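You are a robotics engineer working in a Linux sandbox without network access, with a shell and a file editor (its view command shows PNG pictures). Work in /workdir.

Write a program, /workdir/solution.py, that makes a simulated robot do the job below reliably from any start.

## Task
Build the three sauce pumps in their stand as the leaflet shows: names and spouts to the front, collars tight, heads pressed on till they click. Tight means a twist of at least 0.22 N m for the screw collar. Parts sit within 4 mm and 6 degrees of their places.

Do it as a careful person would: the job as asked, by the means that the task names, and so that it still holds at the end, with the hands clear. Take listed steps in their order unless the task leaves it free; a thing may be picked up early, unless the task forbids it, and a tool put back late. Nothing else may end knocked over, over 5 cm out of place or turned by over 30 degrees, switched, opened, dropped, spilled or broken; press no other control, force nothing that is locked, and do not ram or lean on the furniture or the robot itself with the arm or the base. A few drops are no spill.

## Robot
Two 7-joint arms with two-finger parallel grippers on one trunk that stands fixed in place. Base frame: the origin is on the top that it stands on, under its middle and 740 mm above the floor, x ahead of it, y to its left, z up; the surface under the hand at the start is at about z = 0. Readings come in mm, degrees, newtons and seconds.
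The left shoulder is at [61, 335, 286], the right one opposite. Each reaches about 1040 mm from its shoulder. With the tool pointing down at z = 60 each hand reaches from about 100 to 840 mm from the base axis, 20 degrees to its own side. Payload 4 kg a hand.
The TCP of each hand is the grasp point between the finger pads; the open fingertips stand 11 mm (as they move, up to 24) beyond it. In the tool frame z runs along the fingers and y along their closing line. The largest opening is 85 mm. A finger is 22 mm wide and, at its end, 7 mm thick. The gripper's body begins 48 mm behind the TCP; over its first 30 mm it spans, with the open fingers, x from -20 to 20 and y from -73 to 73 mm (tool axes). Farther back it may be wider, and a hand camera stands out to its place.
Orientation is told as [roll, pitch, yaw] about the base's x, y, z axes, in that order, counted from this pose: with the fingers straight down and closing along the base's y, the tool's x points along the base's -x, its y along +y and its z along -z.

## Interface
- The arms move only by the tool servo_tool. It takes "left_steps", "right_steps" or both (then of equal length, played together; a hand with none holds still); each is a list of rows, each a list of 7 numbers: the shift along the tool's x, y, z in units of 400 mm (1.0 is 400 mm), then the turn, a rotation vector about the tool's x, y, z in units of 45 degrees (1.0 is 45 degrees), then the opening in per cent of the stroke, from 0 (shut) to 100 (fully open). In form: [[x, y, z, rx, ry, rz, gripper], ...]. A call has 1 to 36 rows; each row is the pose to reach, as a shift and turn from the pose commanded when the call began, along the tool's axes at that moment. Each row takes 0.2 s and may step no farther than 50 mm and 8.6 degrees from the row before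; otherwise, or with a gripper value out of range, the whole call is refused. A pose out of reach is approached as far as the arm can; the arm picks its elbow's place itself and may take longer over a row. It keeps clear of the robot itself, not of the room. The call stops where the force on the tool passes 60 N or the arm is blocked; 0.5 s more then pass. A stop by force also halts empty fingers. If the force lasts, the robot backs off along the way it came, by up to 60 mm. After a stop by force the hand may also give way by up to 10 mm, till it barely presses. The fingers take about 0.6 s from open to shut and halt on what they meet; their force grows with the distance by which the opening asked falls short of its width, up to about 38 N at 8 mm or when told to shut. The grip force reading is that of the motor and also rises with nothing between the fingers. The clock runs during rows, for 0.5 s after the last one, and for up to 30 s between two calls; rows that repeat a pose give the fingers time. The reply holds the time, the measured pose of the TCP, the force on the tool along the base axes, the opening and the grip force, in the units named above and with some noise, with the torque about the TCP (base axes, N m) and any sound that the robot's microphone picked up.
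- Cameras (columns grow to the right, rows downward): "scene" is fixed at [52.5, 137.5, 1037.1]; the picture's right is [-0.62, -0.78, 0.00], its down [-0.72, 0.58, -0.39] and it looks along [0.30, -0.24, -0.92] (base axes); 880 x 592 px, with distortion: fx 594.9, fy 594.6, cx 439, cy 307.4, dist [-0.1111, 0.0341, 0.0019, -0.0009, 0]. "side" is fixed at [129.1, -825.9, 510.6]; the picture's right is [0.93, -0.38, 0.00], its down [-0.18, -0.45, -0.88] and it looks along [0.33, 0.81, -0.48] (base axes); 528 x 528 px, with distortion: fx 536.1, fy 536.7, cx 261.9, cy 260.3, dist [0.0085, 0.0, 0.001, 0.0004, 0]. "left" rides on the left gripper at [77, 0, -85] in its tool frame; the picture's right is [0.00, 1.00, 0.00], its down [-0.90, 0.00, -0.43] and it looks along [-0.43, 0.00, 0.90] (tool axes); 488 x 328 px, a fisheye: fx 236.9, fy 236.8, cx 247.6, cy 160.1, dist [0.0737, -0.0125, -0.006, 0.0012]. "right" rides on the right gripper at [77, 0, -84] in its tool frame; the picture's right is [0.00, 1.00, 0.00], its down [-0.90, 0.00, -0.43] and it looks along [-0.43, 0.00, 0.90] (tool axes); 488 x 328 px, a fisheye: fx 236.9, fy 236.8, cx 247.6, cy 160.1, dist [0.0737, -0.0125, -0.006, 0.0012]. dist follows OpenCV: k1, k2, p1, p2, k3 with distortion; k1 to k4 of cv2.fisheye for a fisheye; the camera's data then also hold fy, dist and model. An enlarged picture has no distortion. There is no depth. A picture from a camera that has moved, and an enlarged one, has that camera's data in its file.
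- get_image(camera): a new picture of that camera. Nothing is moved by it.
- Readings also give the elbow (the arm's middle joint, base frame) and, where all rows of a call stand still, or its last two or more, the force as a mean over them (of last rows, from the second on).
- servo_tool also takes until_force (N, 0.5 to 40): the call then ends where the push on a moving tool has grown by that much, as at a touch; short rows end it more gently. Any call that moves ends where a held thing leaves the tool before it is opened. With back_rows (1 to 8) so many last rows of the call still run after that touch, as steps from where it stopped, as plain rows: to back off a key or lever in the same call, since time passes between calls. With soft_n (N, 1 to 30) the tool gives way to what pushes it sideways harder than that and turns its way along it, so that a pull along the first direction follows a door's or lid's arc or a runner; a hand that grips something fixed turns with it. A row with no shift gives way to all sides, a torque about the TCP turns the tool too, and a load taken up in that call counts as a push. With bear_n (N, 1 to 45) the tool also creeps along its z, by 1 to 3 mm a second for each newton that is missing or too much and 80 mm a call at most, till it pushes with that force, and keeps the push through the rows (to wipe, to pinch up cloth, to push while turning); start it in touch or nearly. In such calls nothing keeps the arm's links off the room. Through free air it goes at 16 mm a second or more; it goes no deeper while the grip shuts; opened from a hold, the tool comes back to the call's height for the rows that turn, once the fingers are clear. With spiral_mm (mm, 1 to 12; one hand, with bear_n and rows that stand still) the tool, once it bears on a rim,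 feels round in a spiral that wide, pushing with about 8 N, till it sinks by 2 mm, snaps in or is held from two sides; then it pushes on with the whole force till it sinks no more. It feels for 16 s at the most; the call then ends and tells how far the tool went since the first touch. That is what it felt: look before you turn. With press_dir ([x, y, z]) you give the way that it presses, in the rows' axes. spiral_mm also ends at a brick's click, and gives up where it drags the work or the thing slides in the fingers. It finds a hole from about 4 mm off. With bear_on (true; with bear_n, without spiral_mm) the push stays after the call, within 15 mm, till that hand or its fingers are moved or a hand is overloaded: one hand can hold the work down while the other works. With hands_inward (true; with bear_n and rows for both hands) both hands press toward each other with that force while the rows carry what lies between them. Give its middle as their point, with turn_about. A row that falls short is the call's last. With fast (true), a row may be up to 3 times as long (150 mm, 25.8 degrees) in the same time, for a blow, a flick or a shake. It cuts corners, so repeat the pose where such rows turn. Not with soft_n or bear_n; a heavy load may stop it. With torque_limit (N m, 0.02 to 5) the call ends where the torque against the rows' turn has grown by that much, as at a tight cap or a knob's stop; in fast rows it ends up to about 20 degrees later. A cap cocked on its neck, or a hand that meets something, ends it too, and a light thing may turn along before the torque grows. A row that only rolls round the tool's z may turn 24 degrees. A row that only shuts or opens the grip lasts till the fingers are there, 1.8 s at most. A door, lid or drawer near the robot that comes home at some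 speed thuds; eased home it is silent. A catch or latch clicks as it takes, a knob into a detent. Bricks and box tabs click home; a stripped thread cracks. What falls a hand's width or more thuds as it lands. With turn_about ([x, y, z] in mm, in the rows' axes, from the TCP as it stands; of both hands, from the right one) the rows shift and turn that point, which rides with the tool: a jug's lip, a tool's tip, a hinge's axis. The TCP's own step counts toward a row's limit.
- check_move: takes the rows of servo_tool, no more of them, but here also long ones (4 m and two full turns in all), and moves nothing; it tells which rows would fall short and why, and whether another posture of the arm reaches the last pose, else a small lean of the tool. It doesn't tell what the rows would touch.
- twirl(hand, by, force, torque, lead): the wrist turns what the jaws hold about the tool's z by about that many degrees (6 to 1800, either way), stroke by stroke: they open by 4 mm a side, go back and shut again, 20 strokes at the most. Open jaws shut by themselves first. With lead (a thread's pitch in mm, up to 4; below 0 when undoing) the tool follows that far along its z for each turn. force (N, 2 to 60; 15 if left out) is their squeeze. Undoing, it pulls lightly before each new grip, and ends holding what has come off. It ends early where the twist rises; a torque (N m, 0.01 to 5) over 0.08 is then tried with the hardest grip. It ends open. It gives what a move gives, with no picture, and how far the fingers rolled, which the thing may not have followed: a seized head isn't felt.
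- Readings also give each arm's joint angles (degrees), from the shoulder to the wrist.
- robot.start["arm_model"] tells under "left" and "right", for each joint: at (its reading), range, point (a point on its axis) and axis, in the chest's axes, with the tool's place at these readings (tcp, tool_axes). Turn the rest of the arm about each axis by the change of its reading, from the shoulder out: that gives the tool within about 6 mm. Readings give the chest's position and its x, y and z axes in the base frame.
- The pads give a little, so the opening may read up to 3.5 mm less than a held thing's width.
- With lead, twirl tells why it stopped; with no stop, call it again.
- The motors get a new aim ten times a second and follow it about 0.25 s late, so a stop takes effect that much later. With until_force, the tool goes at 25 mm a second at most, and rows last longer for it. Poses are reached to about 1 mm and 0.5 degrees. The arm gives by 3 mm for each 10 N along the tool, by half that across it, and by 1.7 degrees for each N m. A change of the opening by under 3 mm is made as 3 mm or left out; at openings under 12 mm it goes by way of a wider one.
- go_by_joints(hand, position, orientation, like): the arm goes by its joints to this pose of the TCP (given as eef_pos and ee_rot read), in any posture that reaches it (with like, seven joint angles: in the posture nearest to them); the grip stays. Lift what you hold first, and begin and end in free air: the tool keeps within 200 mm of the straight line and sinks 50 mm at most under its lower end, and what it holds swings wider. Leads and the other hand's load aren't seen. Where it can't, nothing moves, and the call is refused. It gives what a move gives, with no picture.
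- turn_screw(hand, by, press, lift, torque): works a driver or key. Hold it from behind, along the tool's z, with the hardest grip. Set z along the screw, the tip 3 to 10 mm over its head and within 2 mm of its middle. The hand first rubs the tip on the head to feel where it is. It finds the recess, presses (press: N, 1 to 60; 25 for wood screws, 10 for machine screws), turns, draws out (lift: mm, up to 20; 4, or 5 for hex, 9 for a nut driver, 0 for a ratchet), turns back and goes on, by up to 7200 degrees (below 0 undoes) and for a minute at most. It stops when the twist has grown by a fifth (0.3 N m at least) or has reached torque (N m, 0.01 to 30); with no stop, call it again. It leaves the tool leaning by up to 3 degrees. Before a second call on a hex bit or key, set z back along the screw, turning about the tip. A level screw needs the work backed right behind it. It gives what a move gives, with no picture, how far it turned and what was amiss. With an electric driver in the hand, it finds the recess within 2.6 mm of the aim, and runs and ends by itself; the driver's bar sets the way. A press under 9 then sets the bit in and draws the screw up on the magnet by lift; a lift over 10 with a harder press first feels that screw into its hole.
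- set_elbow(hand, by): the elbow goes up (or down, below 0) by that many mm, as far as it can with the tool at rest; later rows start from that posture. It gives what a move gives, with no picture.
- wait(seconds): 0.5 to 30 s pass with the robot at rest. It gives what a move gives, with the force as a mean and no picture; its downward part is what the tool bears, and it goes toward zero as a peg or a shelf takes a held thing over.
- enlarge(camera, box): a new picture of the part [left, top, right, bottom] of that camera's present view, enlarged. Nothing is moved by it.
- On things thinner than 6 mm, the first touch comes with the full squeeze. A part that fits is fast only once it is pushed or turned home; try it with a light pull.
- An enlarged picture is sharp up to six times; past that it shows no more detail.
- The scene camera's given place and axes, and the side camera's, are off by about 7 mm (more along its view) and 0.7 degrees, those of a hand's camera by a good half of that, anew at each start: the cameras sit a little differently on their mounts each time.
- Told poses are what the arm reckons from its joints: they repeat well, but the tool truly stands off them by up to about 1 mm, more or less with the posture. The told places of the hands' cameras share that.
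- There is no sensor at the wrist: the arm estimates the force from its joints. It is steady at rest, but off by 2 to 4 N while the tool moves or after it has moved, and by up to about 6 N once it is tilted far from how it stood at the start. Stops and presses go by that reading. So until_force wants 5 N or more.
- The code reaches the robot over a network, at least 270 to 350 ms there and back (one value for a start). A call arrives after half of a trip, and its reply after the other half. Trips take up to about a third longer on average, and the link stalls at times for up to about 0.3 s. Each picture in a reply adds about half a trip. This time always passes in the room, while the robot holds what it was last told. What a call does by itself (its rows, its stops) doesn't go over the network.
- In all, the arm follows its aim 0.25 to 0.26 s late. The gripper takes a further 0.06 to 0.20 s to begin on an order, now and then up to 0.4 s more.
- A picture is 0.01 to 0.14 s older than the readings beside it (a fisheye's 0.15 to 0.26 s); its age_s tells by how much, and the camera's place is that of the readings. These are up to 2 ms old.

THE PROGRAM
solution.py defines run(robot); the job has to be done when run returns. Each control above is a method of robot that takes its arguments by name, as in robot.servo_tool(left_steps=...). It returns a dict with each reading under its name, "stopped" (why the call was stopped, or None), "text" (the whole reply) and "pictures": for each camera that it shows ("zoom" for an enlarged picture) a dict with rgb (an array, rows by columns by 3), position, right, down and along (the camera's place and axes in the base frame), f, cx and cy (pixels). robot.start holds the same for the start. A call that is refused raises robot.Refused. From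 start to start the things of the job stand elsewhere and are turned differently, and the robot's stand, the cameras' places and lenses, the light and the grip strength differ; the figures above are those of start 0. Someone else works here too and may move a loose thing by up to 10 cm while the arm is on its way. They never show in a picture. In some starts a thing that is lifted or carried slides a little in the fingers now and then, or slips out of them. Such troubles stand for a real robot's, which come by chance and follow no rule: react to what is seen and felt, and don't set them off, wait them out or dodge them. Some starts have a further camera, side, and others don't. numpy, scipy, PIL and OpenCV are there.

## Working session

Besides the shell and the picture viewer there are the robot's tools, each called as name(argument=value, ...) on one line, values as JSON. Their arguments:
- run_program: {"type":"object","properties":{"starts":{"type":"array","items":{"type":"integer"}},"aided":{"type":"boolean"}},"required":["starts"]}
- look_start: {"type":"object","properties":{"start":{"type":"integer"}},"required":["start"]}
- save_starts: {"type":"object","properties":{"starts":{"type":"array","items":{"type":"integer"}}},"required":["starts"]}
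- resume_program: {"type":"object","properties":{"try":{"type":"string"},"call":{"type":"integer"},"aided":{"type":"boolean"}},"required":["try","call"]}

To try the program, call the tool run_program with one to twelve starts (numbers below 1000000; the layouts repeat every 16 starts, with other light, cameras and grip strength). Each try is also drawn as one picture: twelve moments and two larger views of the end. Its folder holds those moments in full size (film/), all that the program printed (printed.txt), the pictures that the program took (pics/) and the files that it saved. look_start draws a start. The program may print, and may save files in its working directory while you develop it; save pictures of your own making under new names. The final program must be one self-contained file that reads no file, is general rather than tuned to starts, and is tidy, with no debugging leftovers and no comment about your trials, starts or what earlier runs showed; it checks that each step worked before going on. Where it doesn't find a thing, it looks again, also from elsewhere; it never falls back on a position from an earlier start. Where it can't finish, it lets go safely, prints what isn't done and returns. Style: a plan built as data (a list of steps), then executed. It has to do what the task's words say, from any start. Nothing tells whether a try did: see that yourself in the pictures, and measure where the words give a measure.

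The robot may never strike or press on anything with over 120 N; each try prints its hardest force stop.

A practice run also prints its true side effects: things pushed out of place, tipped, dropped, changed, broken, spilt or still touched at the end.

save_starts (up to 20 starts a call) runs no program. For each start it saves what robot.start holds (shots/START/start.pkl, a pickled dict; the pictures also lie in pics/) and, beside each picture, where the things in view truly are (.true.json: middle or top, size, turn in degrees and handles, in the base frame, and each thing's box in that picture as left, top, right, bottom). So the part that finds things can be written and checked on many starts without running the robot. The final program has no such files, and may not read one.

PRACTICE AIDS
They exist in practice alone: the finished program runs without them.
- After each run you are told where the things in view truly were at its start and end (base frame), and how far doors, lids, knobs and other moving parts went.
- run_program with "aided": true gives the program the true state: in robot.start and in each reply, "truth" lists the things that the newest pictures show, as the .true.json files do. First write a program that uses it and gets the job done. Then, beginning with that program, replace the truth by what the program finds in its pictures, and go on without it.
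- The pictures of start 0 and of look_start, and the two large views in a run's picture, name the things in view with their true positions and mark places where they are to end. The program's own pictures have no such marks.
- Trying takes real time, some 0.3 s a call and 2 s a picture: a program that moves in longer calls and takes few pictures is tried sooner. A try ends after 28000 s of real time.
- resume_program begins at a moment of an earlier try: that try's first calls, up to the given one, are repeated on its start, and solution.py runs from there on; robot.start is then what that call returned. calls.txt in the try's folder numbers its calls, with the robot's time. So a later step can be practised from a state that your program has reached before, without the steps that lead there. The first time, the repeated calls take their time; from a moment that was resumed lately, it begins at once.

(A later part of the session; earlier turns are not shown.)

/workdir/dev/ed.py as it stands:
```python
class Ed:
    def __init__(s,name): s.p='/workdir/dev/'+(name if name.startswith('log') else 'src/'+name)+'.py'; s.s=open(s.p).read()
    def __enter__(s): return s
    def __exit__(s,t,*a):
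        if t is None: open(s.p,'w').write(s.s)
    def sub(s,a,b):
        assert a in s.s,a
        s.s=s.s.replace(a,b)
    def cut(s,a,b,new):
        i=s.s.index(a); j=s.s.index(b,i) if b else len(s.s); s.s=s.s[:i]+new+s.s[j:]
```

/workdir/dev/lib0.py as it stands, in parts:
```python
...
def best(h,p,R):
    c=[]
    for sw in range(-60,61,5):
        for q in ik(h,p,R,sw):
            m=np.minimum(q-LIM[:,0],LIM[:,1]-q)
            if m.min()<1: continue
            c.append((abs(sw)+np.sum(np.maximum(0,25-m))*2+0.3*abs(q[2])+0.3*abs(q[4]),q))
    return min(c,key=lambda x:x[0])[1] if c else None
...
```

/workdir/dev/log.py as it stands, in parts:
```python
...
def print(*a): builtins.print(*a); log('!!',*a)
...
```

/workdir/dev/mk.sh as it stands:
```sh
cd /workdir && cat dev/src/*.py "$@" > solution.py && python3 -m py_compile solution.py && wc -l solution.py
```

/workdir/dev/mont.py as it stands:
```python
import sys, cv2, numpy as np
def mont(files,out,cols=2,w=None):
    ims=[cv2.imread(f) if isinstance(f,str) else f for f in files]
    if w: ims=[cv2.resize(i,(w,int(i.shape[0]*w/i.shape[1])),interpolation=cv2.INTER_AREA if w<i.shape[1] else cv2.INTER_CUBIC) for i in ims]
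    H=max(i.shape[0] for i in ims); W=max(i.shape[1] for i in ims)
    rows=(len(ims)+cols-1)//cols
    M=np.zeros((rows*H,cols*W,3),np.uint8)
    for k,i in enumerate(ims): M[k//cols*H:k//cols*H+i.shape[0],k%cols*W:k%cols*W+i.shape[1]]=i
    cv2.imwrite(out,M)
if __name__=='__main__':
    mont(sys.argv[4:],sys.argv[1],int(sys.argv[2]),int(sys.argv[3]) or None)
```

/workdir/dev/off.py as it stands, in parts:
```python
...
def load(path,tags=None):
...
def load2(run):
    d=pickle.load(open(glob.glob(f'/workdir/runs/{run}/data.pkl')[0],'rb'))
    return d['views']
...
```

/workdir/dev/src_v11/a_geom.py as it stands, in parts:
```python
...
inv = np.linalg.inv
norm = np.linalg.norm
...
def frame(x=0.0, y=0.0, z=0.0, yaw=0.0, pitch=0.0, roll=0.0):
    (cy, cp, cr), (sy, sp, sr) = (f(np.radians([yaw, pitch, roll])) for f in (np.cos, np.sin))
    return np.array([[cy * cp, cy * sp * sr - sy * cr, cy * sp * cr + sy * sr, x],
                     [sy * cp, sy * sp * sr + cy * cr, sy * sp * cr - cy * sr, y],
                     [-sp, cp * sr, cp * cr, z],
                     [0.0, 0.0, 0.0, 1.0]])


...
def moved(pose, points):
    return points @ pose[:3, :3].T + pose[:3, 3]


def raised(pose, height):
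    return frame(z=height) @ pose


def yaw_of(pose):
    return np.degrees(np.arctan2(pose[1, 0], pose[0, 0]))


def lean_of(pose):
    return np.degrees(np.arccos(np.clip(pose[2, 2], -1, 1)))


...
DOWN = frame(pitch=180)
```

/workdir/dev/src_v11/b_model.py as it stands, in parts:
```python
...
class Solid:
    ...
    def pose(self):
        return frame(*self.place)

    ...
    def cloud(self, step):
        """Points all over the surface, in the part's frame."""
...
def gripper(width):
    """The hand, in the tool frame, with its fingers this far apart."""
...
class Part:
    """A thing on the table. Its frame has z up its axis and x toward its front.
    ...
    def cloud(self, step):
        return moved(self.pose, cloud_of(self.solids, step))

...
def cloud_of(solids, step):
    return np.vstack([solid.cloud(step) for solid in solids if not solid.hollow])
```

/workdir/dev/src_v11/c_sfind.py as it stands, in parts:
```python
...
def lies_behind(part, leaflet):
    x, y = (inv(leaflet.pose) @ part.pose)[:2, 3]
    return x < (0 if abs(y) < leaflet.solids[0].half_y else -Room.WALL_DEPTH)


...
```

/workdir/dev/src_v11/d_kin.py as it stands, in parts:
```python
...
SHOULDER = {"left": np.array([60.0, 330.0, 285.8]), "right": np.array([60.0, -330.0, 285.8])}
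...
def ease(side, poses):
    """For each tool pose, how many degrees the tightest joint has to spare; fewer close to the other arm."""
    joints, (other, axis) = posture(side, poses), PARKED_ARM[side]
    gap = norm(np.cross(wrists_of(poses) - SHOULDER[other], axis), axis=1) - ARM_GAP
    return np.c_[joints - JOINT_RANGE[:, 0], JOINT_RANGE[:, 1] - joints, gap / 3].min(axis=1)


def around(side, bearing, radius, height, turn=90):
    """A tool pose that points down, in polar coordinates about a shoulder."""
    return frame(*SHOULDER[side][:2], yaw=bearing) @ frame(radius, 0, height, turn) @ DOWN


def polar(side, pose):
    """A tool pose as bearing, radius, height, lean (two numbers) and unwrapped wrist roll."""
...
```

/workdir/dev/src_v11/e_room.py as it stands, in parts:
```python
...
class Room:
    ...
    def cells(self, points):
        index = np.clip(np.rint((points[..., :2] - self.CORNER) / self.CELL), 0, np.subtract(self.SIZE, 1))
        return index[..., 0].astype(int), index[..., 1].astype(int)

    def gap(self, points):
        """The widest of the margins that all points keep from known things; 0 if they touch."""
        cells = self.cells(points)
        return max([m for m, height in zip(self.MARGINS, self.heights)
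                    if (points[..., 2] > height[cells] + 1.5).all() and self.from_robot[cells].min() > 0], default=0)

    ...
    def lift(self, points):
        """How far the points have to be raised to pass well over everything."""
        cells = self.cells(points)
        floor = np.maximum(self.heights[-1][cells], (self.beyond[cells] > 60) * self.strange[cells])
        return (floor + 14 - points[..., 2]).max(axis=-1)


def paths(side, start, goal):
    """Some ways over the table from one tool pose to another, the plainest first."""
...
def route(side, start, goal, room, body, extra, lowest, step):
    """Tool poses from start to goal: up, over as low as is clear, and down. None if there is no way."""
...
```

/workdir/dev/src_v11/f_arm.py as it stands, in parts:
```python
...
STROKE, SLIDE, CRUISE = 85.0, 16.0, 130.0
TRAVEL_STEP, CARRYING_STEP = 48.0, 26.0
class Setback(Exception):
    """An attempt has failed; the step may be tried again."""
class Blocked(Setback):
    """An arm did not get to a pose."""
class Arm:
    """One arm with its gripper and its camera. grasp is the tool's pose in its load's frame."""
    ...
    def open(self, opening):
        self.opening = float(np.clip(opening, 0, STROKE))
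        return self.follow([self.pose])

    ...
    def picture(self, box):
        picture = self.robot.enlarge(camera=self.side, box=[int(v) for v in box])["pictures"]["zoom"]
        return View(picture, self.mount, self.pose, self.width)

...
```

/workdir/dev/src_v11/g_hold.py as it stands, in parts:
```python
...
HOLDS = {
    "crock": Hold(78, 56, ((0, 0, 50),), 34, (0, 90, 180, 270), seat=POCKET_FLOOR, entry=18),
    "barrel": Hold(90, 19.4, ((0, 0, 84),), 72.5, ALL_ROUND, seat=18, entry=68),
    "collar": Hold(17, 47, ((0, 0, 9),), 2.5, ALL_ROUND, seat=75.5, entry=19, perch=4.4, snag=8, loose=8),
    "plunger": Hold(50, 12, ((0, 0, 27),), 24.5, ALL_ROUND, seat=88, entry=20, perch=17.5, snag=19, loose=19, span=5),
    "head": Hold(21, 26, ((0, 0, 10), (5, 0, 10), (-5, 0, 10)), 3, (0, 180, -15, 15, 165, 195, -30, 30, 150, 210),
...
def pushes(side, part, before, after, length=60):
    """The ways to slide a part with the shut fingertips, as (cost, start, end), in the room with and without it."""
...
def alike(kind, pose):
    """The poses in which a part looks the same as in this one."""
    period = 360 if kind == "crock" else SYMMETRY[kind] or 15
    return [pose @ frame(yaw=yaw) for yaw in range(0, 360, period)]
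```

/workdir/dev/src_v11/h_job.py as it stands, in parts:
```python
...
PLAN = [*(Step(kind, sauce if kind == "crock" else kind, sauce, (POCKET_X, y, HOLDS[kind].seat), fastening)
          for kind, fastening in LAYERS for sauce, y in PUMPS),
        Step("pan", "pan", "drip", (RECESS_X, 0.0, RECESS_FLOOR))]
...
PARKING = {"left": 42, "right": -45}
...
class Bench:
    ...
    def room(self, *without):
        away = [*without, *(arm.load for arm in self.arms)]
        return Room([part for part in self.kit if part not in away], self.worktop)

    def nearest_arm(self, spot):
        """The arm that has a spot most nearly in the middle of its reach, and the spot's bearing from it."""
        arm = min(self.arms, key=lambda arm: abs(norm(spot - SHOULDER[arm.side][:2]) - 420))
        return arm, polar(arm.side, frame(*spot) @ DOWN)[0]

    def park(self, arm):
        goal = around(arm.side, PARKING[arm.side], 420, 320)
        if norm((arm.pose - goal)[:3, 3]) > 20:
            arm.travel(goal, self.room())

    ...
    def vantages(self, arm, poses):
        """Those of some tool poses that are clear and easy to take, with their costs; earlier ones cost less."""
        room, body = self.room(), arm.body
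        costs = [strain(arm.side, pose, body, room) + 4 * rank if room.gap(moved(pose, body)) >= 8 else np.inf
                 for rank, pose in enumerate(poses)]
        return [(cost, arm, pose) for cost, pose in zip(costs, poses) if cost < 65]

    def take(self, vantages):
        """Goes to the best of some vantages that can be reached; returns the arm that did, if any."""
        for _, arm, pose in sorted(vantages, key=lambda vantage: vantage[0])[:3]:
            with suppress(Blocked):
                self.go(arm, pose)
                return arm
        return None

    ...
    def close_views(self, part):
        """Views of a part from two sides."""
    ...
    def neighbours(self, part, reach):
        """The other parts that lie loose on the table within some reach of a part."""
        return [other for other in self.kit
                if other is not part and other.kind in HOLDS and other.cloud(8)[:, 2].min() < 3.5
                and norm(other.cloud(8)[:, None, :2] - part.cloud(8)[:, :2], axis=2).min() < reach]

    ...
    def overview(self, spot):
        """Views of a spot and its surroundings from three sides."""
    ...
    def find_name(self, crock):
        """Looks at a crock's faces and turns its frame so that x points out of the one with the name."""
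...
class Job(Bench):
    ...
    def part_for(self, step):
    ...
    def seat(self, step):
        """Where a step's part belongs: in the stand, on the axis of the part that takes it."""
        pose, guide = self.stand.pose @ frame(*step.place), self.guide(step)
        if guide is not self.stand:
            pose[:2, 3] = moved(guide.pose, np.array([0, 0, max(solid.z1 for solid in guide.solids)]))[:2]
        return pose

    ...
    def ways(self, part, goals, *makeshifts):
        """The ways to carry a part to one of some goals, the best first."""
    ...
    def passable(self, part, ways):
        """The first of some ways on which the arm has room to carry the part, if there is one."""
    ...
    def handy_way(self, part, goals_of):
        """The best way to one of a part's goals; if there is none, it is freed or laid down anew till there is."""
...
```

```bash
cd /workdir/dev; cat > t90.py <<'EOF'
"""Planning check for parts that someone has moved by up to 10 cm."""
from off import *
import collections
RUNS=['025_start112','037_start113','025_start114','025_start115','022_start100','024_start101','022_start102','022_start103','037_start104','022_start105','037_start122','022_start107','025_start108','025_start109','025_start110','037_start111']
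if not os.path.exists('kits.pkl'):
    pickle.dump([[v for v in load2(r) if not v['tag'].startswith('survey')][0]['kit'] for r in RUNS],open('kits.pkl','wb'))
KITS=pickle.load(open('kits.pkl','rb'))
class FA:
    body=Arm.body
    def __init__(s,side): s.side=side; s.pose=around(side,PARKING[side],420,320); s.load=None; s.width=s.opening=STROKE
    def look(s,*a): return 1
class FJ(Job):
    def __init__(s,layout):
        s.arms=[FA('left'),FA('right')]; s.kit=[Part(k,T.copy(),0.5,n) for k,n,T in KITS[layout]]
        s.worktop=np.vstack([p.cloud(100) for p in s.kit]); s.parts={}; s.tried=[]; s.acts=[]; s.named=set(); s.fast=set()
    def go(s,arm,goal):
        if route(arm.side,arm.pose,goal,s.room(),arm.body,0,CRUISE,TRAVEL_STEP) is None: raise Blocked('no way')
    def carry(s,part,way): s.acts.append('carry' if part is s.target else 'clear'); part.pose=way.goal
    def take_stock(s,part): return False
    def seek(s,part): part.score=0.5
    def nudge(s,part):
        before,after=s.room(),s.room(part)
        o=[(c,a,b) for arm in s.arms for c,a,b in pushes(arm.side,part,before,after) if c<np.inf]
        if not o: raise Setback('no push')
        _,a,b=min(o,key=lambda o:o[0]); part.pose=frame(*(b-a)[:2,3]*0.88)@part.pose; s.acts.append('nudge')
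def case(layout,k,rng,T=None):
    j=FJ(layout)
    for s in PLAN[:k]: j.part_for(s).pose=j.seat(s)
    step=PLAN[k]; part=j.part_for(step); room=j.room(part); j.target=part; home=part.pose
    if T is not None: part.pose=T; return j,step,part
    if part.kind=='plunger' or part.pose[2,3]>4: return None
    for _ in range(40):
        part.pose=frame(yaw=rng.uniform(0,360))@frame(rng.uniform(50,100)); part.pose=frame(*part.pose[:2,3])@home
        c=part.cloud(6)*[1,1,0]+[0,0,2]
        if room.gap(c)>=8 and c[:,0].min()>20 and not lies_behind(part,j.kit[1]): return j,step,part
def check(j,step,part):
    nv=len(j.close_views(part))
    try:
        way=j.handy_way(part,lambda p:alike(p.kind,j.seat(step))); return nv,'ok',j.acts,way.cost
    except Setback as e: return nv,str(e),j.acts,0
if __name__=='__main__':
    w=int(sys.argv[1]); kinds=sys.argv[2].split(','); n=int(sys.argv[3]); tally=collections.Counter(); bad=[]
    for layout in range(w,16,2):
        for k,s in enumerate(PLAN):
            for i in range(n if s.kind in kinds else 0):
                c=case(layout,k,np.random.default_rng([layout,k,i]))
                if not c: continue
                T=c[2].pose.copy(); nv,res,acts,cost=check(*c)
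                tally[s.kind,nv,res,tuple(acts)]+=1
                if nv==0 or res!='ok': print(layout,k,i,s,T[:2,3].round(),round(yaw_of(T)),'views',nv,res,acts,flush=True); bad.append((layout,k,T))
    for k in sorted(tally): print(k,tally[k])
    pickle.dump(bad,open('bad%d.pkl'%w,'wb'))
EOF
python -c "
from t90 import *
for i,k in enumerate(KITS): print(i,[ (kk,T[:2,3].round().tolist(),round(yaw_of(T))) for kk,n,T in k if kk in('stand','pan')],len(k))
j,s,p=case(1,15,None,frame(173,-374,0,115)); t=time.time(); print(check(j,s,p),time.time()-t)
"
```

```text
0 [('stand', [451.0, -25.0], 180), ('pan', [180.0, -39.0], 149)] 20
1 [('stand', [415.0, -355.0], 0), ('pan', [146.0, -463.0], 116)] 20
2 [('stand', [454.0, -33.0], -178), ('pan', [151.0, 40.0], 3)] 20
3 [('stand', [399.0, -124.0], -180), ('pan', [151.0, -204.0], 110)] 20
4 [('stand', [380.0, -45.0], 173), ('pan', [223.0, -53.0], 170)] 20
5 [('stand', [447.0, 26.0], -177), ('pan', [149.0, -3.0], 178)] 20
6 [('stand', [448.0, 30.0], 178), ('pan', [268.0, 27.0], 21)] 20
7 [('stand', [377.0, -459.0], -179), ('pan', [231.0, -482.0], 3)] 20
8 [('stand', [414.0, -524.0], 179), ('pan', [208.0, -546.0], 136)] 20
9 [('stand', [455.0, -472.0], 180), ('pan', [216.0, -473.0], 122)] 20
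10 [('stand', [395.0, -400.0], 176), ('pan', [173.0, -403.0], 3)] 20
11 [('stand', [418.0, -27.0], -178), ('pan', [173.0, -52.0], 28)] 20
12 [('stand', [404.0, -122.0], 179), ('pan', [288.0, -105.0], -1)] 20
13 [('stand', [430.0, -213.0], 178), ('pan', [186.0, -185.0], 23)] 20
14 [('stand', [394.0, -519.0], 176), ('pan', [192.0, -528.0], 153)] 20
15 [('stand', [435.0, 36.0], 173), ('pan', [202.0, -89.0], 96)] 20
(0, 'ok', ['carry'], np.float64(32.50730823428651)) 10.477013349533081
```

```bash
cd /workdir/dev; for w in 0 1; do OMP_NUM_THREADS=1 timeout 560 python t90.py $w pan 8 > /tmp/m$w.txt 2>&1 & done; wait; cat /tmp/m0.txt /tmp/m1.txt
```

```text
('pan', 1, 'ok', ()) 1
('pan', 1, 'ok', ('carry',)) 1
('pan', 2, 'ok', ()) 45
('pan', 2, 'ok', ('carry',)) 17
('pan', 1, 'ok', ()) 4
('pan', 1, 'ok', ('carry',)) 9
('pan', 2, 'ok', ()) 39
('pan', 2, 'ok', ('carry',)) 12
```

```bash
cd /workdir/dev; cat > e101.py <<'EOF'
from ed import Ed
with Ed('h_job') as e:
    e.sub('''        """Views of a part from two sides."""
        middle, views = part.cloud(100).mean(0), []
        arm, bearing = self.nearest_arm(middle[:2])
        for turns in ((50, 20, -60), (130, 160, 90)):
            poses = [frame(*middle, bearing + turn) @ frame(-45, 0, height) @ DOWN
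''','''        """Views of a part from two sides, from as near as an arm gets with ease."""
        middle, views = part.cloud(100).mean(0), []
        arm, bearing = self.nearest_arm(middle[:2])
        radius = np.clip(norm(middle[:2] - SHOULDER[arm.side][:2]), 240, 660)
        for turns in ((50, 20, -60), (130, 160, 90)):
            poses = [around(arm.side, bearing, radius, middle[2] + height, turn) @ frame(45)
''')
EOF
python e101.py
cat > t91.py <<'EOF'
"""Parts moved as far as may be toward the nearest bit of the robot, or outward."""
from t90 import *
def adv(layout,k,rng,mode):
    j=FJ(layout)
    for s in PLAN[:k]: j.part_for(s).pose=j.seat(s)
    step=PLAN[k]; part=j.part_for(step); room=j.room(part); j.target=part; home=part.pose; best=[]
    if part.kind=='plunger' or part.pose[2,3]>4: return None
    for _ in range(25):
        d=frame(yaw=rng.uniform(0,360))@frame(rng.uniform(50,100)); part.pose=frame(*d[:2,3])@home
        c=part.cloud(6)*[1,1,0]+[0,0,2]
        if room.gap(c)>=8 and c[:,0].min()>20 and not lies_behind(part,j.kit[1]):
            r=min(norm(part.pose[:2,3]-SHOULDER[s][:2]) for s in SHOULDER)
            best.append((r if mode==0 else room.from_robot[room.cells(c)].mean() if mode==1 else -r,part.pose))
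    if not best: return None
    key,part.pose=min(best,key=lambda b:b[0])
    if (key>230,key>130,key>-600)[mode]: return None
    return j,step,part
if __name__=='__main__':
    w=int(sys.argv[1]); tally=collections.Counter(); bad=[]
    for layout in range(w,16,2):
        for k,s in enumerate(PLAN):
            for mode in range(3):
                c=adv(layout,k,np.random.default_rng([layout,k,mode]),mode)
                if not c: continue
                T=c[2].pose.copy(); nv,res,acts,cost=check(*c)
                tally[s.kind,nv,res,tuple(acts)]+=1
                if nv<2 or res!='ok': print(layout,k,mode,s,T[:2,3].round(),round(yaw_of(T)),'views',nv,res,acts,flush=True); bad.append((layout,k,T))
    for k in sorted(tally): print(k,tally[k])
    pickle.dump(bad,open('bad%d.pkl'%w,'wb'))
EOF
for w in 0 1; do OMP_NUM_THREADS=1 timeout 1700 python t91.py $w > /tmp/m$w.txt 2>&1 & done; wait; cat /tmp/m0.txt /tmp/m1.txt
```

```text
0 4 2 chili barrel [ 689. -264.] 0 views 1 ok []
0 5 0 mustard barrel [ 147. -372.] 0 views 0 ok []
0 5 1 mustard barrel [ 157. -331.] 0 views 0 ok []
0 15 1 drip pan [124. -50.] 149 views 1 ok []
2 3 0 steak barrel [ 158. -208.] 0 views 1 ok []
2 3 1 steak barrel [ 165. -213.] 0 views 1 ok []
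2 4 2 chili barrel [ 687. -337.] 0 views 1 ok []
2 5 2 mustard barrel [ 697. -348.] 0 views 1 no push []
2 15 1 drip pan [115.  -9.] 3 views 1 ok ['carry']
4 1 1 chili crock [  74. -105.] 7 views 1 ok []
4 3 0 steak barrel [ 182. -321.] 0 views 1 ok []
4 3 1 steak barrel [ 186. -330.] 0 views 1 ok []
4 5 0 mustard barrel [ 153. -314.] 0 views 0 ok []
4 5 1 mustard barrel [ 156. -318.] 0 views 0 ok []
4 8 1 mustard collar [123. -14.] 0 views 1 ok []
4 13 1 chili head [ 229. -274.] 177 views 1 ok []
4 14 0 mustard head [ 142. -224.] -170 views 1 ok []
4 14 1 mustard head [ 154. -251.] -170 views 1 ok []
6 2 0 mustard crock [149. 391.] 31 views 0 ok []
6 3 0 steak barrel [ 207. -309.] 0 views 1 ok []
6 4 2 chili barrel [ 690. -351.] 0 views 1 ok []
6 5 1 mustard barrel [ 132. -403.] 0 views 0 ok []
6 14 0 mustard head [ 195. -228.] 170 views 1 ok []
8 1 0 chili crock [ 169. -321.] 11 views 0 ok ['carry']
10 4 2 chili barrel [ 649. -787.] 0 views 1 no push []
10 6 0 steak collar [ 157. -216.] 0 views 1 ok []
10 8 1 mustard collar [  71. -111.] 0 views 1 ok []
10 15 0 drip pan [ 163. -322.] 3 views 0 ok ['carry']
10 15 1 drip pan [ 158. -330.] 3 views 0 ok ['carry']
12 2 2 mustard crock [657. 170.] 24 views 1 ok []
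12 3 0 steak barrel [ 161. -239.] 0 views 1 ok []
12 4 1 chili barrel [ 151. -363.] 0 views 0 ok []
12 14 0 mustard head [ 175. -275.] 155 views 1 ok []
12 14 1 mustard head [ 195. -350.] 155 views 1 ok []
14 0 2 steak crock [ 682. -117.] 9 views 1 ok []
14 1 0 chili crock [ 185. -242.] 75 views 1 ok ['carry']
14 1 1 chili crock [ 142. -208.] 75 views 1 ok []
14 7 0 chili collar [ 161. -283.] 0 views 1 ok []
14 7 1 chili collar [ 156. -356.] 0 views 0 ok []
('barrel', 0, 'ok', ()) 6
('barrel', 1, 'no push', ()) 2
('barrel', 1, 'ok', ()) 9
('barrel', 2, 'ok', ()) 12
('collar', 0, 'ok', ()) 1
('collar', 1, 'ok', ()) 4
('collar', 2, 'ok', ()) 21
('crock', 0, 'ok', ()) 1
('crock', 0, 'ok', ('carry',)) 1
('crock', 1, 'ok', ()) 4
('crock', 1, 'ok', ('carry',)) 1
('crock', 2, 'ok', ()) 6
('crock', 2, 'ok', ('carry',)) 1
('head', 1, 'ok', ()) 6
('head', 2, 'ok', ()) 3
('pan', 0, 'ok', ('carry',)) 2
('pan', 1, 'ok', ()) 1
('pan', 1, 'ok', ('carry',)) 1
('pan', 2, 'ok', ()) 5
('pan', 2, 'ok', ('carry',)) 3
1 1 2 chili crock [680. -35.] -3 views 1 ok []
1 4 2 chili barrel [ 636. -746.] 0 views 1 ok []
1 8 0 mustard collar [ 164. -215.] 0 views 1 ok []
3 0 1 steak crock [124.  -4.] 84 views 1 ok []
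3 2 1 mustard crock [111.  79.] 48 views 1 ok ['carry']
3 3 0 steak barrel [ 150. -369.] 0 views 0 ok []
3 3 1 steak barrel [ 149. -356.] 0 views 0 ok []
3 4 2 chili barrel [ 645. -482.] 0 views 1 ok []
3 14 0 mustard head [ 191. -326.] 164 views 1 ok []
3 14 1 mustard head [ 180. -294.] 164 views 1 ok []
5 14 0 mustard head [ 187. -257.] -137 views 1 ok []
5 14 1 mustard head [ 187. -282.] -137 views 1 ok []
5 15 1 drip pan [114.  34.] 178 views 1 ok ['carry']
7 3 0 steak barrel [ 147. -360.] 0 views 0 ok []
7 5 2 mustard barrel [ 545. -893.] 0 views 2 no push []
7 6 0 steak collar [ 160. -288.] 0 views 1 ok []
7 6 1 steak collar [ 189. -281.] 0 views 1 ok []
7 8 0 mustard collar [  44. -229.] 0 views 0 ok []
7 8 1 mustard collar [ 169. -323.] 0 views 1 ok []
9 0 2 steak crock [646. -41.] 64 views 1 ok []
9 2 2 mustard crock [ 663. -183.] 25 views 1 ok []
9 7 0 chili collar [ 102. -237.] 0 views 1 ok []
9 7 1 chili collar [ 164. -292.] 0 views 1 ok []
11 0 0 steak crock [172. 344.] 60 views 0 ok []
11 0 1 steak crock [176. 364.] 60 views 0 ok []
11 3 0 steak barrel [ 198. -262.] 0 views 1 ok []
11 3 1 steak barrel [ 196. -302.] 0 views 1 ok []
11 4 2 chili barrel [ 697. -287.] 0 views 1 no push []
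11 5 2 mustard barrel [ 701. -399.] 0 views 1 no push []
11 6 1 steak collar [109.  95.] 0 views 1 ok []
11 14 0 mustard head [ 218. -252.] -175 views 1 ok []
11 14 1 mustard head [ 213. -220.] -175 views 1 ok []
13 1 1 chili crock [119.  72.] 53 views 1 ok []
13 5 2 mustard barrel [ 684. -613.] 0 views 1 no push []
13 14 0 mustard head [ 200. -342.] 169 views 1 ok []
13 14 1 mustard head [ 179. -400.] 169 views 0 ok []
13 15 0 drip pan [ 171. -279.] 23 views 1 ok []
13 15 1 drip pan [ 119. -215.] 23 views 1 ok []
15 3 0 steak barrel [ 218. -288.] 0 views 1 ok []
15 3 1 steak barrel [ 209. -313.] 0 views 1 ok []
15 4 2 chili barrel [ 676. -329.] 0 views 1 ok []
15 14 0 mustard head [ 210. -234.] -177 views 1 ok []
15 14 1 mustard head [ 197. -232.] -177 views 1 ok []
('barrel', 0, 'ok', ()) 3
('barrel', 1, 'no push', ()) 3
('barrel', 1, 'ok', ()) 7
('barrel', 2, 'no push', ()) 1
('barrel', 2, 'ok', ()) 6
('collar', 0, 'ok', ()) 1
('collar', 1, 'ok', ()) 7
('collar', 2, 'ok', ()) 13
('crock', 0, 'ok', ()) 2
('crock', 1, 'ok', ()) 5
('crock', 1, 'ok', ('carry',)) 1
('crock', 2, 'ok', ()) 9
('head', 0, 'ok', ()) 1
('head', 1, 'ok', ()) 9
('head', 2, 'ok', ()) 2
('pan', 1, 'ok', ()) 2
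('pan', 1, 'ok', ('carry',)) 1
('pan', 2, 'ok', ()) 5
('pan', 2, 'ok', ('carry',)) 6
```

```bash
cd /workdir/dev; cp bad0.pkl badA0.pkl; cp bad1.pkl badA1.pkl; cat > e102.py <<'EOF'
from ed import Ed
with Ed('h_job') as e:
    e.sub('''        """The arm that has a spot most nearly in the middle of its reach, and the spot's bearing from it."""
        arm = min(self.arms, key=lambda arm: abs(norm(spot - SHOULDER[arm.side][:2]) - 420))
        return arm, polar(arm.side, frame(*spot) @ DOWN)[0]
''','''        """The arm whose shoulder is nearest to a spot, and the spot's bearing and distance from there."""
        arm = min(self.arms, key=lambda arm: norm(spot - SHOULDER[arm.side][:2]))
        return arm, *polar(arm.side, frame(*spot) @ DOWN)[:2]
''')
    e.sub('''        arm, bearing = self.nearest_arm(middle[:2])
        radius = np.clip(norm(middle[:2] - SHOULDER[arm.side][:2]), 240, 660)
''','''        arm, bearing, radius = self.nearest_arm(middle[:2])
''')
    e.sub('''around(arm.side, bearing, radius, middle[2] + height, turn) @ frame(45)''','''around(arm.side, bearing, np.clip(radius, 280, 600), middle[2] + height, turn) @ frame(45)''')
    e.sub('''        arm, bearing = self.nearest_arm(spot)
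        radius, arm.opening, views = norm(spot - SHOULDER[arm.side][:2]), STROKE, []
''','''        arm, bearing, radius = self.nearest_arm(spot)
        arm.opening, views = STROKE, []
''')
EOF
python e102.py; grep -n nearest_arm src/*.py; cat > t92.py <<'EOF'
from t90 import *
B=pickle.load(open('badA0.pkl','rb'))+pickle.load(open('badA1.pkl','rb'))
c=collections.Counter()
for layout,k,T in B:
    j,s,p=case(layout,k,None,T)
    nv=len(j.close_views(p)); j.arms[0].picture=j.arms[1].picture=lambda b:1; no=len(j.overview(T[:2,3]))
    c[nv,no]+=1
    L=(inv(j.kit[1].pose)@T)[:2,3]
    if nv<2 or no<4 or (T[0,3]>640 or T[1,3]<-850) and s.kind=='barrel': print(layout,k,s,T[:2,3].round(),'views',nv,no,'in leaflet frame',L.round(), len(j.ways(p,alike(p.kind,j.seat(s)))))
print(c)
EOF
python t92.py
```

```text
src/h_job.py:66:    def nearest_arm(self, spot):
src/h_job.py:217:        arm, bearing, radius = self.nearest_arm(middle[:2])
src/h_job.py:253:        arm, bearing, radius = self.nearest_arm(spot)
0 4 chili barrel [ 689. -264.] views 1 6 in leaflet frame [-142.  251.] 179
0 15 drip pan [124. -50.] views 2 0 in leaflet frame [421.  32.] 3
2 4 chili barrel [ 687. -337.] views 1 6 in leaflet frame [-146.  316.] 506
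2 5 mustard barrel [ 697. -348.] views 1 6 in leaflet frame [-156.  327.] 451
2 15 drip pan [115.  -9.] views 2 0 in leaflet frame [425. -13.] 0
4 1 chili crock [  74. -105.] views 0 0 in leaflet frame [417.  31.] 1
4 8 mustard collar [123. -14.] views 2 0 in leaflet frame [368. -59.] 761
6 4 chili barrel [ 690. -351.] views 1 6 in leaflet frame [-149.  331.] 535
10 4 chili barrel [ 649. -787.] views 2 6 in leaflet frame [-156.  368.] 419
10 8 mustard collar [  71. -111.] views 0 0 in leaflet frame [ 419. -309.] 101
14 0 steak crock [ 682. -117.] views 1 6 in leaflet frame [-140. -403.] 1
3 0 steak crock [124.  -4.] views 2 0 in leaflet frame [393. -43.] 14
3 2 mustard crock [111.  79.] views 1 0 in leaflet frame [ 410. -126.] 0
3 4 chili barrel [ 645. -482.] views 1 6 in leaflet frame [-148.  411.] 567
5 15 drip pan [114.  34.] views 1 0 in leaflet frame [426. -56.] 0
7 5 mustard barrel [ 545. -893.] views 2 6 in leaflet frame [-39. 496.] 1147
7 8 mustard collar [  44. -229.] views 0 0 in leaflet frame [ 444. -181.] 54
9 2 mustard crock [ 663. -183.] views 1 6 in leaflet frame [-118. -294.] 9
11 4 chili barrel [ 697. -287.] views 1 6 in leaflet frame [-156.  266.] 140
11 5 mustard barrel [ 701. -399.] views 1 6 in leaflet frame [-159.  378.] 459
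11 6 steak collar [109.  95.] views 1 0 in leaflet frame [ 431. -118.] 173
13 1 chili crock [119.  72.] views 1 0 in leaflet frame [ 420. -292.] 1
13 5 mustard barrel [ 684. -613.] views 2 6 in leaflet frame [-143.  394.] 756
15 4 chili barrel [ 676. -329.] views 1 6 in leaflet frame [-134.  326.] 934
Counter({(2, 6): 61, (1, 6): 10, (2, 0): 4, (1, 0): 4, (0, 0): 3})
```

```bash
cd /workdir/dev; cat > e103.py <<'EOF'
from ed import Ed
with Ed('h_job') as e:
    e.cut('    def nearest_arm(self, spot):','    def park(self, arm):','')
    e.sub('''    def peek(self, arm, tool, height):''','''    def hover(self, spot, heights, turns, back=0.0):
        """Takes an open hand over a spot, or as near to it as is easy; returns the arm that got there, if any."""
        arm = min(self.arms, key=lambda arm: norm(spot[:2] - SHOULDER[arm.side][:2]))
        arm.opening = STROKE
        for shift in (0, 70, -70, 140):
            bearing, radius = polar(arm.side, frame(spot[0] + shift, spot[1]) @ DOWN)[:2]
            poses = [around(arm.side, bearing, np.clip(radius, 290, 600), height, turn) @ frame(back)
                     for height in heights for turn in turns]
            if self.take(self.vantages(arm, poses)):
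                return arm
        return None

    def peek(self, arm, tool, height):''')
    e.cut('    def close_views(self, part):','    def neighbours(','''    def close_views(self, part):
        """Views of a part from two sides."""
        middle = part.cloud(100).mean(0)
        arms = (self.hover(middle, middle[2] + np.array([100, 150, 220]), turns, 45)
                for turns in ((50, 20, -60), (130, 160, 90)))
        return [arm.look(part.cloud(100)) for arm in arms if arm]

''')
    e.cut('    def overview(self, spot):','    def find_name(','''    def overview(self, spot):
        """Views of a spot and its surroundings from three sides."""
        arms = (self.hover(spot, (230, 320), (turn,)) for turn in (50, 130, -90))
        return [arm.picture(box) for arm in arms if arm for box in ([40, 0, 280, 240], [208, 0, 448, 240])]

''')
EOF
python e103.py; grep -n nearest_arm src/*.py; python t92.py; cat > t93.py <<'EOF'
from t90 import *
B=pickle.load(open('badA0.pkl','rb'))+pickle.load(open('badA1.pkl','rb'))
for layout,k,T in B:
    j,s,p=case(layout,k,None,T)
    if s.kind!='barrel' or not(T[0,3]>640 or T[1,3]<-850): continue
    ways=j.ways(p,alike(p.kind,j.seat(s))); room=j.room(p)
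    if j.passable(p,ways): continue
    print(layout,k,T[:2,3].round())
    for way in ways[:30:8]:
        body=np.vstack([cloud_of(gripper(round(way.width)),12),moved(inv(way.grasp),cloud_of(p.solids,12))]); st=p.pose@way.grasp
        goal=raised(way.goal@way.grasp,92); pts=moved(st,body)
        L=[room.lift(np.array([moved(q,body) for q in poses])) for poses in paths(way.arm.side,st,goal)]
        print('  cost %.0f lean %.0f lift at start %.0f depth %.0f beyond %.0f ease %.0f'%(way.cost,180-lean_of(st),room.lift(pts),room.depth[room.cells(pts)].max(),room.beyond[room.cells(pts)].max(),ease(way.arm.side,st)[0]),'least lift',min(l.max() for l in L).round(),'ease up',ease(way.arm.side,[raised(st,h) for h in (100,200,300)]).round())
EOF
python t93.py
```

```text
0 4 chili barrel [ 689. -264.] views 2 6 in leaflet frame [-142.  251.] 179
2 4 chili barrel [ 687. -337.] views 2 6 in leaflet frame [-146.  316.] 506
2 5 mustard barrel [ 697. -348.] views 2 6 in leaflet frame [-156.  327.] 451
6 4 chili barrel [ 690. -351.] views 2 6 in leaflet frame [-149.  331.] 535
10 4 chili barrel [ 649. -787.] views 2 6 in leaflet frame [-156.  368.] 419
3 4 chili barrel [ 645. -482.] views 2 6 in leaflet frame [-148.  411.] 567
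7 5 mustard barrel [ 545. -893.] views 2 6 in leaflet frame [-39. 496.] 1147
11 4 chili barrel [ 697. -287.] views 2 6 in leaflet frame [-156.  266.] 140
11 5 mustard barrel [ 701. -399.] views 2 6 in leaflet frame [-159.  378.] 459
13 5 mustard barrel [ 684. -613.] views 2 6 in leaflet frame [-143.  394.] 756
15 4 chili barrel [ 676. -329.] views 2 6 in leaflet frame [-134.  326.] 934
Counter({(2, 6): 82})
2 5 [ 697. -348.]
  cost 54 lean 24 lift at start 1946 depth 179 beyond 76 ease 19 least lift 1946.0 ease up [32. 27. 22.]
  cost 55 lean 24 lift at start 1946 depth 179 beyond 76 ease 19 least lift 1946.0 ease up [32. 27. 22.]
  cost 56 lean 24 lift at start 1946 depth 179 beyond 76 ease 19 least lift 1946.0 ease up [32. 27. 22.]
  cost 59 lean 36 lift at start 1946 depth 175 beyond 76 ease 11 least lift 1946.0 ease up [20. 32. 34.]
10 4 [ 649. -787.]
  cost 53 lean 24 lift at start 1946 depth 175 beyond 113 ease 39 least lift 1946.0 ease up [ 33.  16. -14.]
  cost 53 lean 24 lift at start 1946 depth 175 beyond 113 ease 39 least lift 1946.0 ease up [ 33.  16. -14.]
  cost 55 lean 12 lift at start 1946 depth 175 beyond 118 ease 20 least lift 1946.0 ease up [  4. -14. -14.]
  cost 56 lean 24 lift at start 1946 depth 175 beyond 113 ease 39 least lift 1946.0 ease up [ 33.  16. -14.]
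7 5 [ 545. -893.]
  cost 48 lean 24 lift at start 289 depth 107 beyond 97 ease 40 least lift 289.0 ease up [ 32.  15. -14.]
  cost 49 lean 24 lift at start 289 depth 107 beyond 97 ease 40 least lift 289.0 ease up [ 32.  15. -14.]
  cost 50 lean 12 lift at start 289 depth 107 beyond 103 ease 20 least lift 289.0 ease up [  4. -14. -14.]
  cost 50 lean 12 lift at start 289 depth 107 beyond 103 ease 20 least lift 289.0 ease up [  4. -14. -14.]
11 4 [ 697. -287.]
  cost 60 lean 36 lift at start 1946 depth 174 beyond 63 ease 10 least lift 1946.0 ease up [18. 30. 31.]
  cost 61 lean 36 lift at start 1946 depth 174 beyond 63 ease 10 least lift 1946.0 ease up [18. 30. 31.]
  cost 63 lean 45 lift at start 1946 depth 174 beyond 73 ease 13 least lift 1946.0 ease up [15. 23. 35.]
  cost 65 lean 36 lift at start 1946 depth 174 beyond 63 ease 10 least lift 1946.0 ease up [18. 30. 31.]
11 5 [ 701. -399.]
  cost 64 lean 24 lift at start 1946 depth 182 beyond 92 ease 18 least lift 1946.0 ease up [26. 21. 17.]
  cost 64 lean 24 lift at start 1946 depth 182 beyond 92 ease 18 least lift 1946.0 ease up [26. 21. 17.]
  cost 65 lean 24 lift at start 1946 depth 178 beyond 114 ease 16 least lift 1946.0 ease up [22. 17. 13.]
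  cost 65 lean 24 lift at start 1946 depth 182 beyond 92 ease 18 least lift 1946.0 ease up [26. 21. 17.]
13 5 [ 684. -613.]
  cost 60 lean 12 lift at start 289 depth 165 beyond 153 ease 34 least lift 289.0 ease up [ 31.  17. -14.]
  cost 61 lean 12 lift at start 1868 depth 177 beyond 157 ease 39 least lift 1868.0 ease up [ 30.   9. -14.]
  cost 62 lean 12 lift at start 289 depth 165 beyond 153 ease 34 least lift 289.0 ease up [ 31.  17. -14.]
  cost 62 lean 12 lift at start 1868 depth 177 beyond 157 ease 39 least lift 1868.0 ease up [ 30.   9. -14.]
```

```bash
cd /workdir/dev; grep -n "WALL_DEPTH" src/*.py; cat > e104.py <<'EOF'
from ed import Ed
with Ed('e_room') as e:
    e.sub('''            height[self.depth > self.WALL_DEPTH] = 2000
''','')
    e.sub('''        self.heights, self.ground = [cv2.dilate(height, disc) for disc in discs], cv2.erode(height, np.ones((5, 5)))
''','''        wall = np.float32(2000) * (self.depth > self.WALL_DEPTH - self.MARGINS[-1])
        self.heights = [np.maximum(cv2.dilate(height, disc), wall) for disc in discs]
        self.ground = cv2.erode(height, np.ones((5, 5)))
''')
with Ed('h_job') as e:
    e.sub('''                return way
            tipped = [''','''                return way
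            self.worktop = np.vstack([self.worktop, part.cloud(100)])
            tipped = [''')
EOF
python e104.py; cat > t94.py <<'EOF'
from t90 import *
B=pickle.load(open('badA0.pkl','rb'))+pickle.load(open('badA1.pkl','rb'))
for layout,k,T in B:
    j,s,p=case(layout,k,None,T)
    if s.kind!='barrel' or not(T[0,3]>640 or T[1,3]<-850): continue
    print(layout,k,T[:2,3].round(),check(j,s,p),flush=True)
EOF
python t94.py
```

```text
src/c_sfind.py:128:    return x < (0 if abs(y) < leaflet.solids[0].half_y else -Room.WALL_DEPTH)
src/e_room.py:10:    STRANGE_HEIGHT, LEAFLET_HEIGHT, LEAFLET_DEPTH, WALL_DEPTH = 180.0, 275.0, 140.0, 188.0
src/e_room.py:28:            height[self.depth > self.WALL_DEPTH] = 2000
0 4 [ 689. -264.] (2, 'ok', [], np.float64(55.82510980418362))
2 4 [ 687. -337.] (2, 'ok', [], np.float64(44.966624437928715))
2 5 [ 697. -348.] (2, 'no push', [], 0)
6 4 [ 690. -351.] (2, 'ok', [], np.float64(51.21240336824963))
10 4 [ 649. -787.] (2, 'no push', [], 0)
3 4 [ 645. -482.] (2, 'ok', [], np.float64(59.66292602989441))
7 5 [ 545. -893.] (2, 'ok', ['carry'], np.float64(12.226912363255636))
11 4 [ 697. -287.] (2, 'no push', [], 0)
11 5 [ 701. -399.] (2, 'no push', [], 0)
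13 5 [ 684. -613.] (2, 'ok', [], np.float64(64.22658444823178))
15 4 [ 676. -329.] (2, 'ok', [], np.float64(48.11512263573775))
```

```bash
cd /workdir/dev; python t93.py; cat > t95.py <<'EOF'
from t90 import *
for L,k in enumerate(KITS):
    lf=k[1][2]
    print(L,'leaflet',lf[:2,3].round(),round(yaw_of(lf),1),'deepest part %.0f'%max(-(inv(lf)@T)[0,3] for kk,n,T in k if kk in HOLDS))
EOF
python t95.py
```

```text
2 5 [ 697. -348.]
  cost 65 lean 57 lift at start 1946 depth 175 beyond 76 ease 16 least lift 1946.0 ease up [ 13.  -5. -14.]
  cost 70 lean 57 lift at start 1946 depth 175 beyond 76 ease 16 least lift 1946.0 ease up [ 13.  -5. -14.]
10 4 [ 649. -787.]
  cost 53 lean 24 lift at start 1946 depth 175 beyond 113 ease 39 least lift 1946.0 ease up [ 33.  16. -14.]
  cost 53 lean 24 lift at start 1946 depth 175 beyond 113 ease 39 least lift 1946.0 ease up [ 33.  16. -14.]
  cost 55 lean 12 lift at start 1946 depth 175 beyond 118 ease 20 least lift 1946.0 ease up [  4. -14. -14.]
  cost 56 lean 24 lift at start 1946 depth 175 beyond 113 ease 39 least lift 1946.0 ease up [ 33.  16. -14.]
7 5 [ 545. -893.]
  cost 48 lean 24 lift at start 289 depth 107 beyond 97 ease 40 least lift 289.0 ease up [ 32.  15. -14.]
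  cost 49 lean 24 lift at start 289 depth 107 beyond 97 ease 40 least lift 289.0 ease up [ 32.  15. -14.]
  cost 50 lean 12 lift at start 289 depth 107 beyond 103 ease 20 least lift 289.0 ease up [  4. -14. -14.]
  cost 50 lean 12 lift at start 289 depth 107 beyond 103 ease 20 least lift 289.0 ease up [  4. -14. -14.]
11 4 [ 697. -287.]
11 5 [ 701. -399.]
0 leaflet [545. -14.] -179.5 deepest part 89
1 leaflet [ 541. -420.] 180.0 deepest part 74
2 leaflet [541. -22.] -179.9 deepest part 66
3 leaflet [515. -64.] 177.6 deepest part 63
4 leaflet [491. -71.] -179.6 deepest part 63
5 leaflet [540. -20.] -179.8 deepest part -62
6 leaflet [541. -20.] -179.9 deepest part 128
7 leaflet [ 493. -399.] -178.4 deepest part 16
8 leaflet [ 541. -520.] -179.9 deepest part 2
9 leaflet [ 543. -476.] 179.5 deepest part 61
10 leaflet [ 492. -419.] -179.9 deepest part 116
11 leaflet [541. -22.] -179.8 deepest part 79
12 leaflet [ 541. -120.] -179.8 deepest part 50
13 leaflet [ 540. -220.] -179.9 deepest part 100
14 leaflet [ 542. -520.] -180.0 deepest part 63
15 leaflet [545.  -3.] 179.7 deepest part 53
```

```bash
cd /workdir/dev; cat > t96.py <<'EOF'
from t90 import *
w=int(sys.argv[1]); c=collections.Counter()
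for layout in range(w,16,2):
    for k,s in enumerate(PLAN):
        j=FJ(layout)
        for q in PLAN[:k]: j.part_for(q).pose=j.seat(q)
        p=j.target=j.part_for(s); nv,res,acts,cost=check(j,s,p); c[nv,res,tuple(acts)]+=1
        if nv<2 or res!='ok' or acts: print(layout,s,p.pose[:2,3].round(),nv,res,acts,flush=True)
print(c)
EOF
for w in 0 1; do (OMP_NUM_THREADS=1 python t96.py $w; OMP_NUM_THREADS=1 python t90.py $w crock,barrel,collar,head 2) > /tmp/m$w.txt 2>&1 & done; wait; cat /tmp/m0.txt /tmp/m1.txt
```

```text
Still running in the background as job /tmp/bash_jobs.1000/288ccdc1d20c (pid 13053).
```

```bash
cat /tmp/bash_jobs.1000/288ccdc1d20c/rc 2>/dev/null; cat /tmp/m0.txt /tmp/m1.txt; ps aux | grep "t9[06]" | head
```

```text
0
8 chili crock [ 280. -660.] 2 ok ['carry']
10 drip pan [ 320. -120.] 2 ok ['carry']
14 drip pan [ 440. -220.] 2 ok ['carry']
Counter({(2, 'ok', ()): 125, (2, 'ok', ('carry',)): 3})
('barrel', 2, 'ok', ()) 48
('collar', 2, 'ok', ()) 48
('crock', 2, 'ok', ()) 48
('head', 2, 'ok', ()) 44
('head', 2, 'ok', ('carry',)) 4
1 drip pan [ 220. -620.] 2 ok ['carry']
3 chili head [426. 175.] 2 ok ['carry']
5 steak crock [469. 115.] 2 no push []
5 steak barrel [473.  27.] 2 no push []
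5 chili barrel [469. 114.] 2 no push []
5 mustard barrel [478. -61.] 2 no push []
5 steak collar [ 240. -120.] 2 it does not come to lie handily ['carry', 'carry', 'carry', 'carry', 'carry', 'carry']
5 chili collar [468. 115.] 2 no push []
5 steak plunger [ 240. -120.] 2 it does not come to lie handily ['carry', 'carry', 'carry', 'carry', 'carry', 'carry']
5 chili plunger [470. 114.] 2 no push []
7 drip pan [ 220. -620.] 2 ok ['carry']
9 drip pan [ 440. -160.] 2 ok ['carry']
Counter({(2, 'ok', ()): 116, (2, 'no push', ()): 6, (2, 'ok', ('carry',)): 4, (2, 'it does not come to lie handily', ('carry', 'carry', 'carry', 'carry', 'carry', 'carry')): 2})
('barrel', 2, 'ok', ()) 40
('barrel', 2, 'ok', ('carry',)) 2
('collar', 2, 'ok', ()) 42
('crock', 2, 'ok', ()) 42
('head', 2, 'ok', ()) 40
('head', 2, 'ok', ('carry',)) 3
('head', 2, 'ok', ('nudge',)) 1
```

```bash
cd /workdir/dev; sed -i "s/'024_start101'/'022_start101'/" t90.py; rm kits.pkl; sed 's/range(w,16,2)/(5,)/' t96.py > t97.py; python t97.py 0; cd ..; sh dev/mk.sh; awk 'length>120{print FILENAME": "FNR}' solution.py; diff dev/solution_v11.py solution.py; cp solution.py dev/solution_v12.py; rm -rf dev/src_v12; cp -r dev/src dev/src_v12
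```

```text
Counter({(2, 'ok', ()): 16})
1921 solution.py
809d808
<             height[self.depth > self.WALL_DEPTH] = 2000
816c815,817
<         self.heights, self.ground = [cv2.dilate(height, disc) for disc in discs], cv2.erode(height, np.ones((5, 5)))
---
>         wall = np.float32(2000) * (self.depth > self.WALL_DEPTH - self.MARGINS[-1])
>         self.heights = [np.maximum(cv2.dilate(height, disc), wall) for disc in discs]
>         self.ground = cv2.erode(height, np.ones((5, 5)))
1267,1271d1267
<     def nearest_arm(self, spot):
<         """The arm that has a spot most nearly in the middle of its reach, and the spot's bearing from it."""
<         arm = min(self.arms, key=lambda arm: abs(norm(spot - SHOULDER[arm.side][:2]) - 420))
<         return arm, polar(arm.side, frame(*spot) @ DOWN)[0]
< 
1297a1294,1305
>     def hover(self, spot, heights, turns, back=0.0):
>         """Takes an open hand over a spot, or as near to it as is easy; returns the arm that got there, if any."""
>         arm = min(self.arms, key=lambda arm: norm(spot[:2] - SHOULDER[arm.side][:2]))
>         arm.opening = STROKE
>         for shift in (0, 70, -70, 140):
>             bearing, radius = polar(arm.side, frame(spot[0] + shift, spot[1]) @ DOWN)[:2]
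>             poses = [around(arm.side, bearing, np.clip(radius, 290, 600), height, turn) @ frame(back)
>                      for height in heights for turn in turns]
>             if self.take(self.vantages(arm, poses)):
>                 return arm
>         return None
> 
1417,1424c1425,1428
<         middle, views = part.cloud(100).mean(0), []
<         arm, bearing = self.nearest_arm(middle[:2])
<         for turns in ((50, 20, -60), (130, 160, 90)):
<             poses = [frame(*middle, bearing + turn) @ frame(-45, 0, height) @ DOWN
<                      for height in (100, 150, 220) for turn in turns]
<             if self.take(self.vantages(arm, poses)):
<                 views.append(arm.look(part.cloud(100)))
<         return views
---
>         middle = part.cloud(100).mean(0)
>         arms = (self.hover(middle, middle[2] + np.array([100, 150, 220]), turns, 45)
>                 for turns in ((50, 20, -60), (130, 160, 90)))
>         return [arm.look(part.cloud(100)) for arm in arms if arm]
1454,1461c1458,1459
<         arm, bearing = self.nearest_arm(spot)
<         radius, arm.opening, views = norm(spot - SHOULDER[arm.side][:2]), STROKE, []
<         for turn in (50, 130, -90):
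<             poses = [around(arm.side, bearing, reach, height, turn) for height in (230, 320)
<                      for reach in (np.clip(radius, 300, 620), np.clip(radius, 350, 500))]
<             if self.take(self.vantages(arm, poses)):
<                 views += [arm.picture([40, 0, 280, 240]), arm.picture([208, 0, 448, 240])]
<         return views
---
>         arms = (self.hover(spot, (230, 320), (turn,)) for turn in (50, 130, -90))
>         return [arm.picture(box) for arm in arms if arm for box in ([40, 0, 280, 240], [208, 0, 448, 240])]
1648a1647
>             self.worktop = np.vstack([self.worktop, part.cloud(100)])
```

```bash
cd /workdir/dev; python - <<'EOF'
from ed import Ed
with Ed('h_job') as e:
    e.sub('''            self.worktop = np.vstack([self.worktop, part.cloud(100)])
''','''            self.worktop = np.vstack([self.worktop, part.cloud(100)])  # where it lies is known ground
''')
EOF
cd ..; sh dev/mk.sh; cp solution.py dev/solution_v12.py; rm -rf dev/src_v12; cp -r dev/src dev/src_v12; md5sum solution.py
```

```text
1921 solution.py
9c6d61cbfa5fc7890333ffdcb2d45f21  solution.py
```

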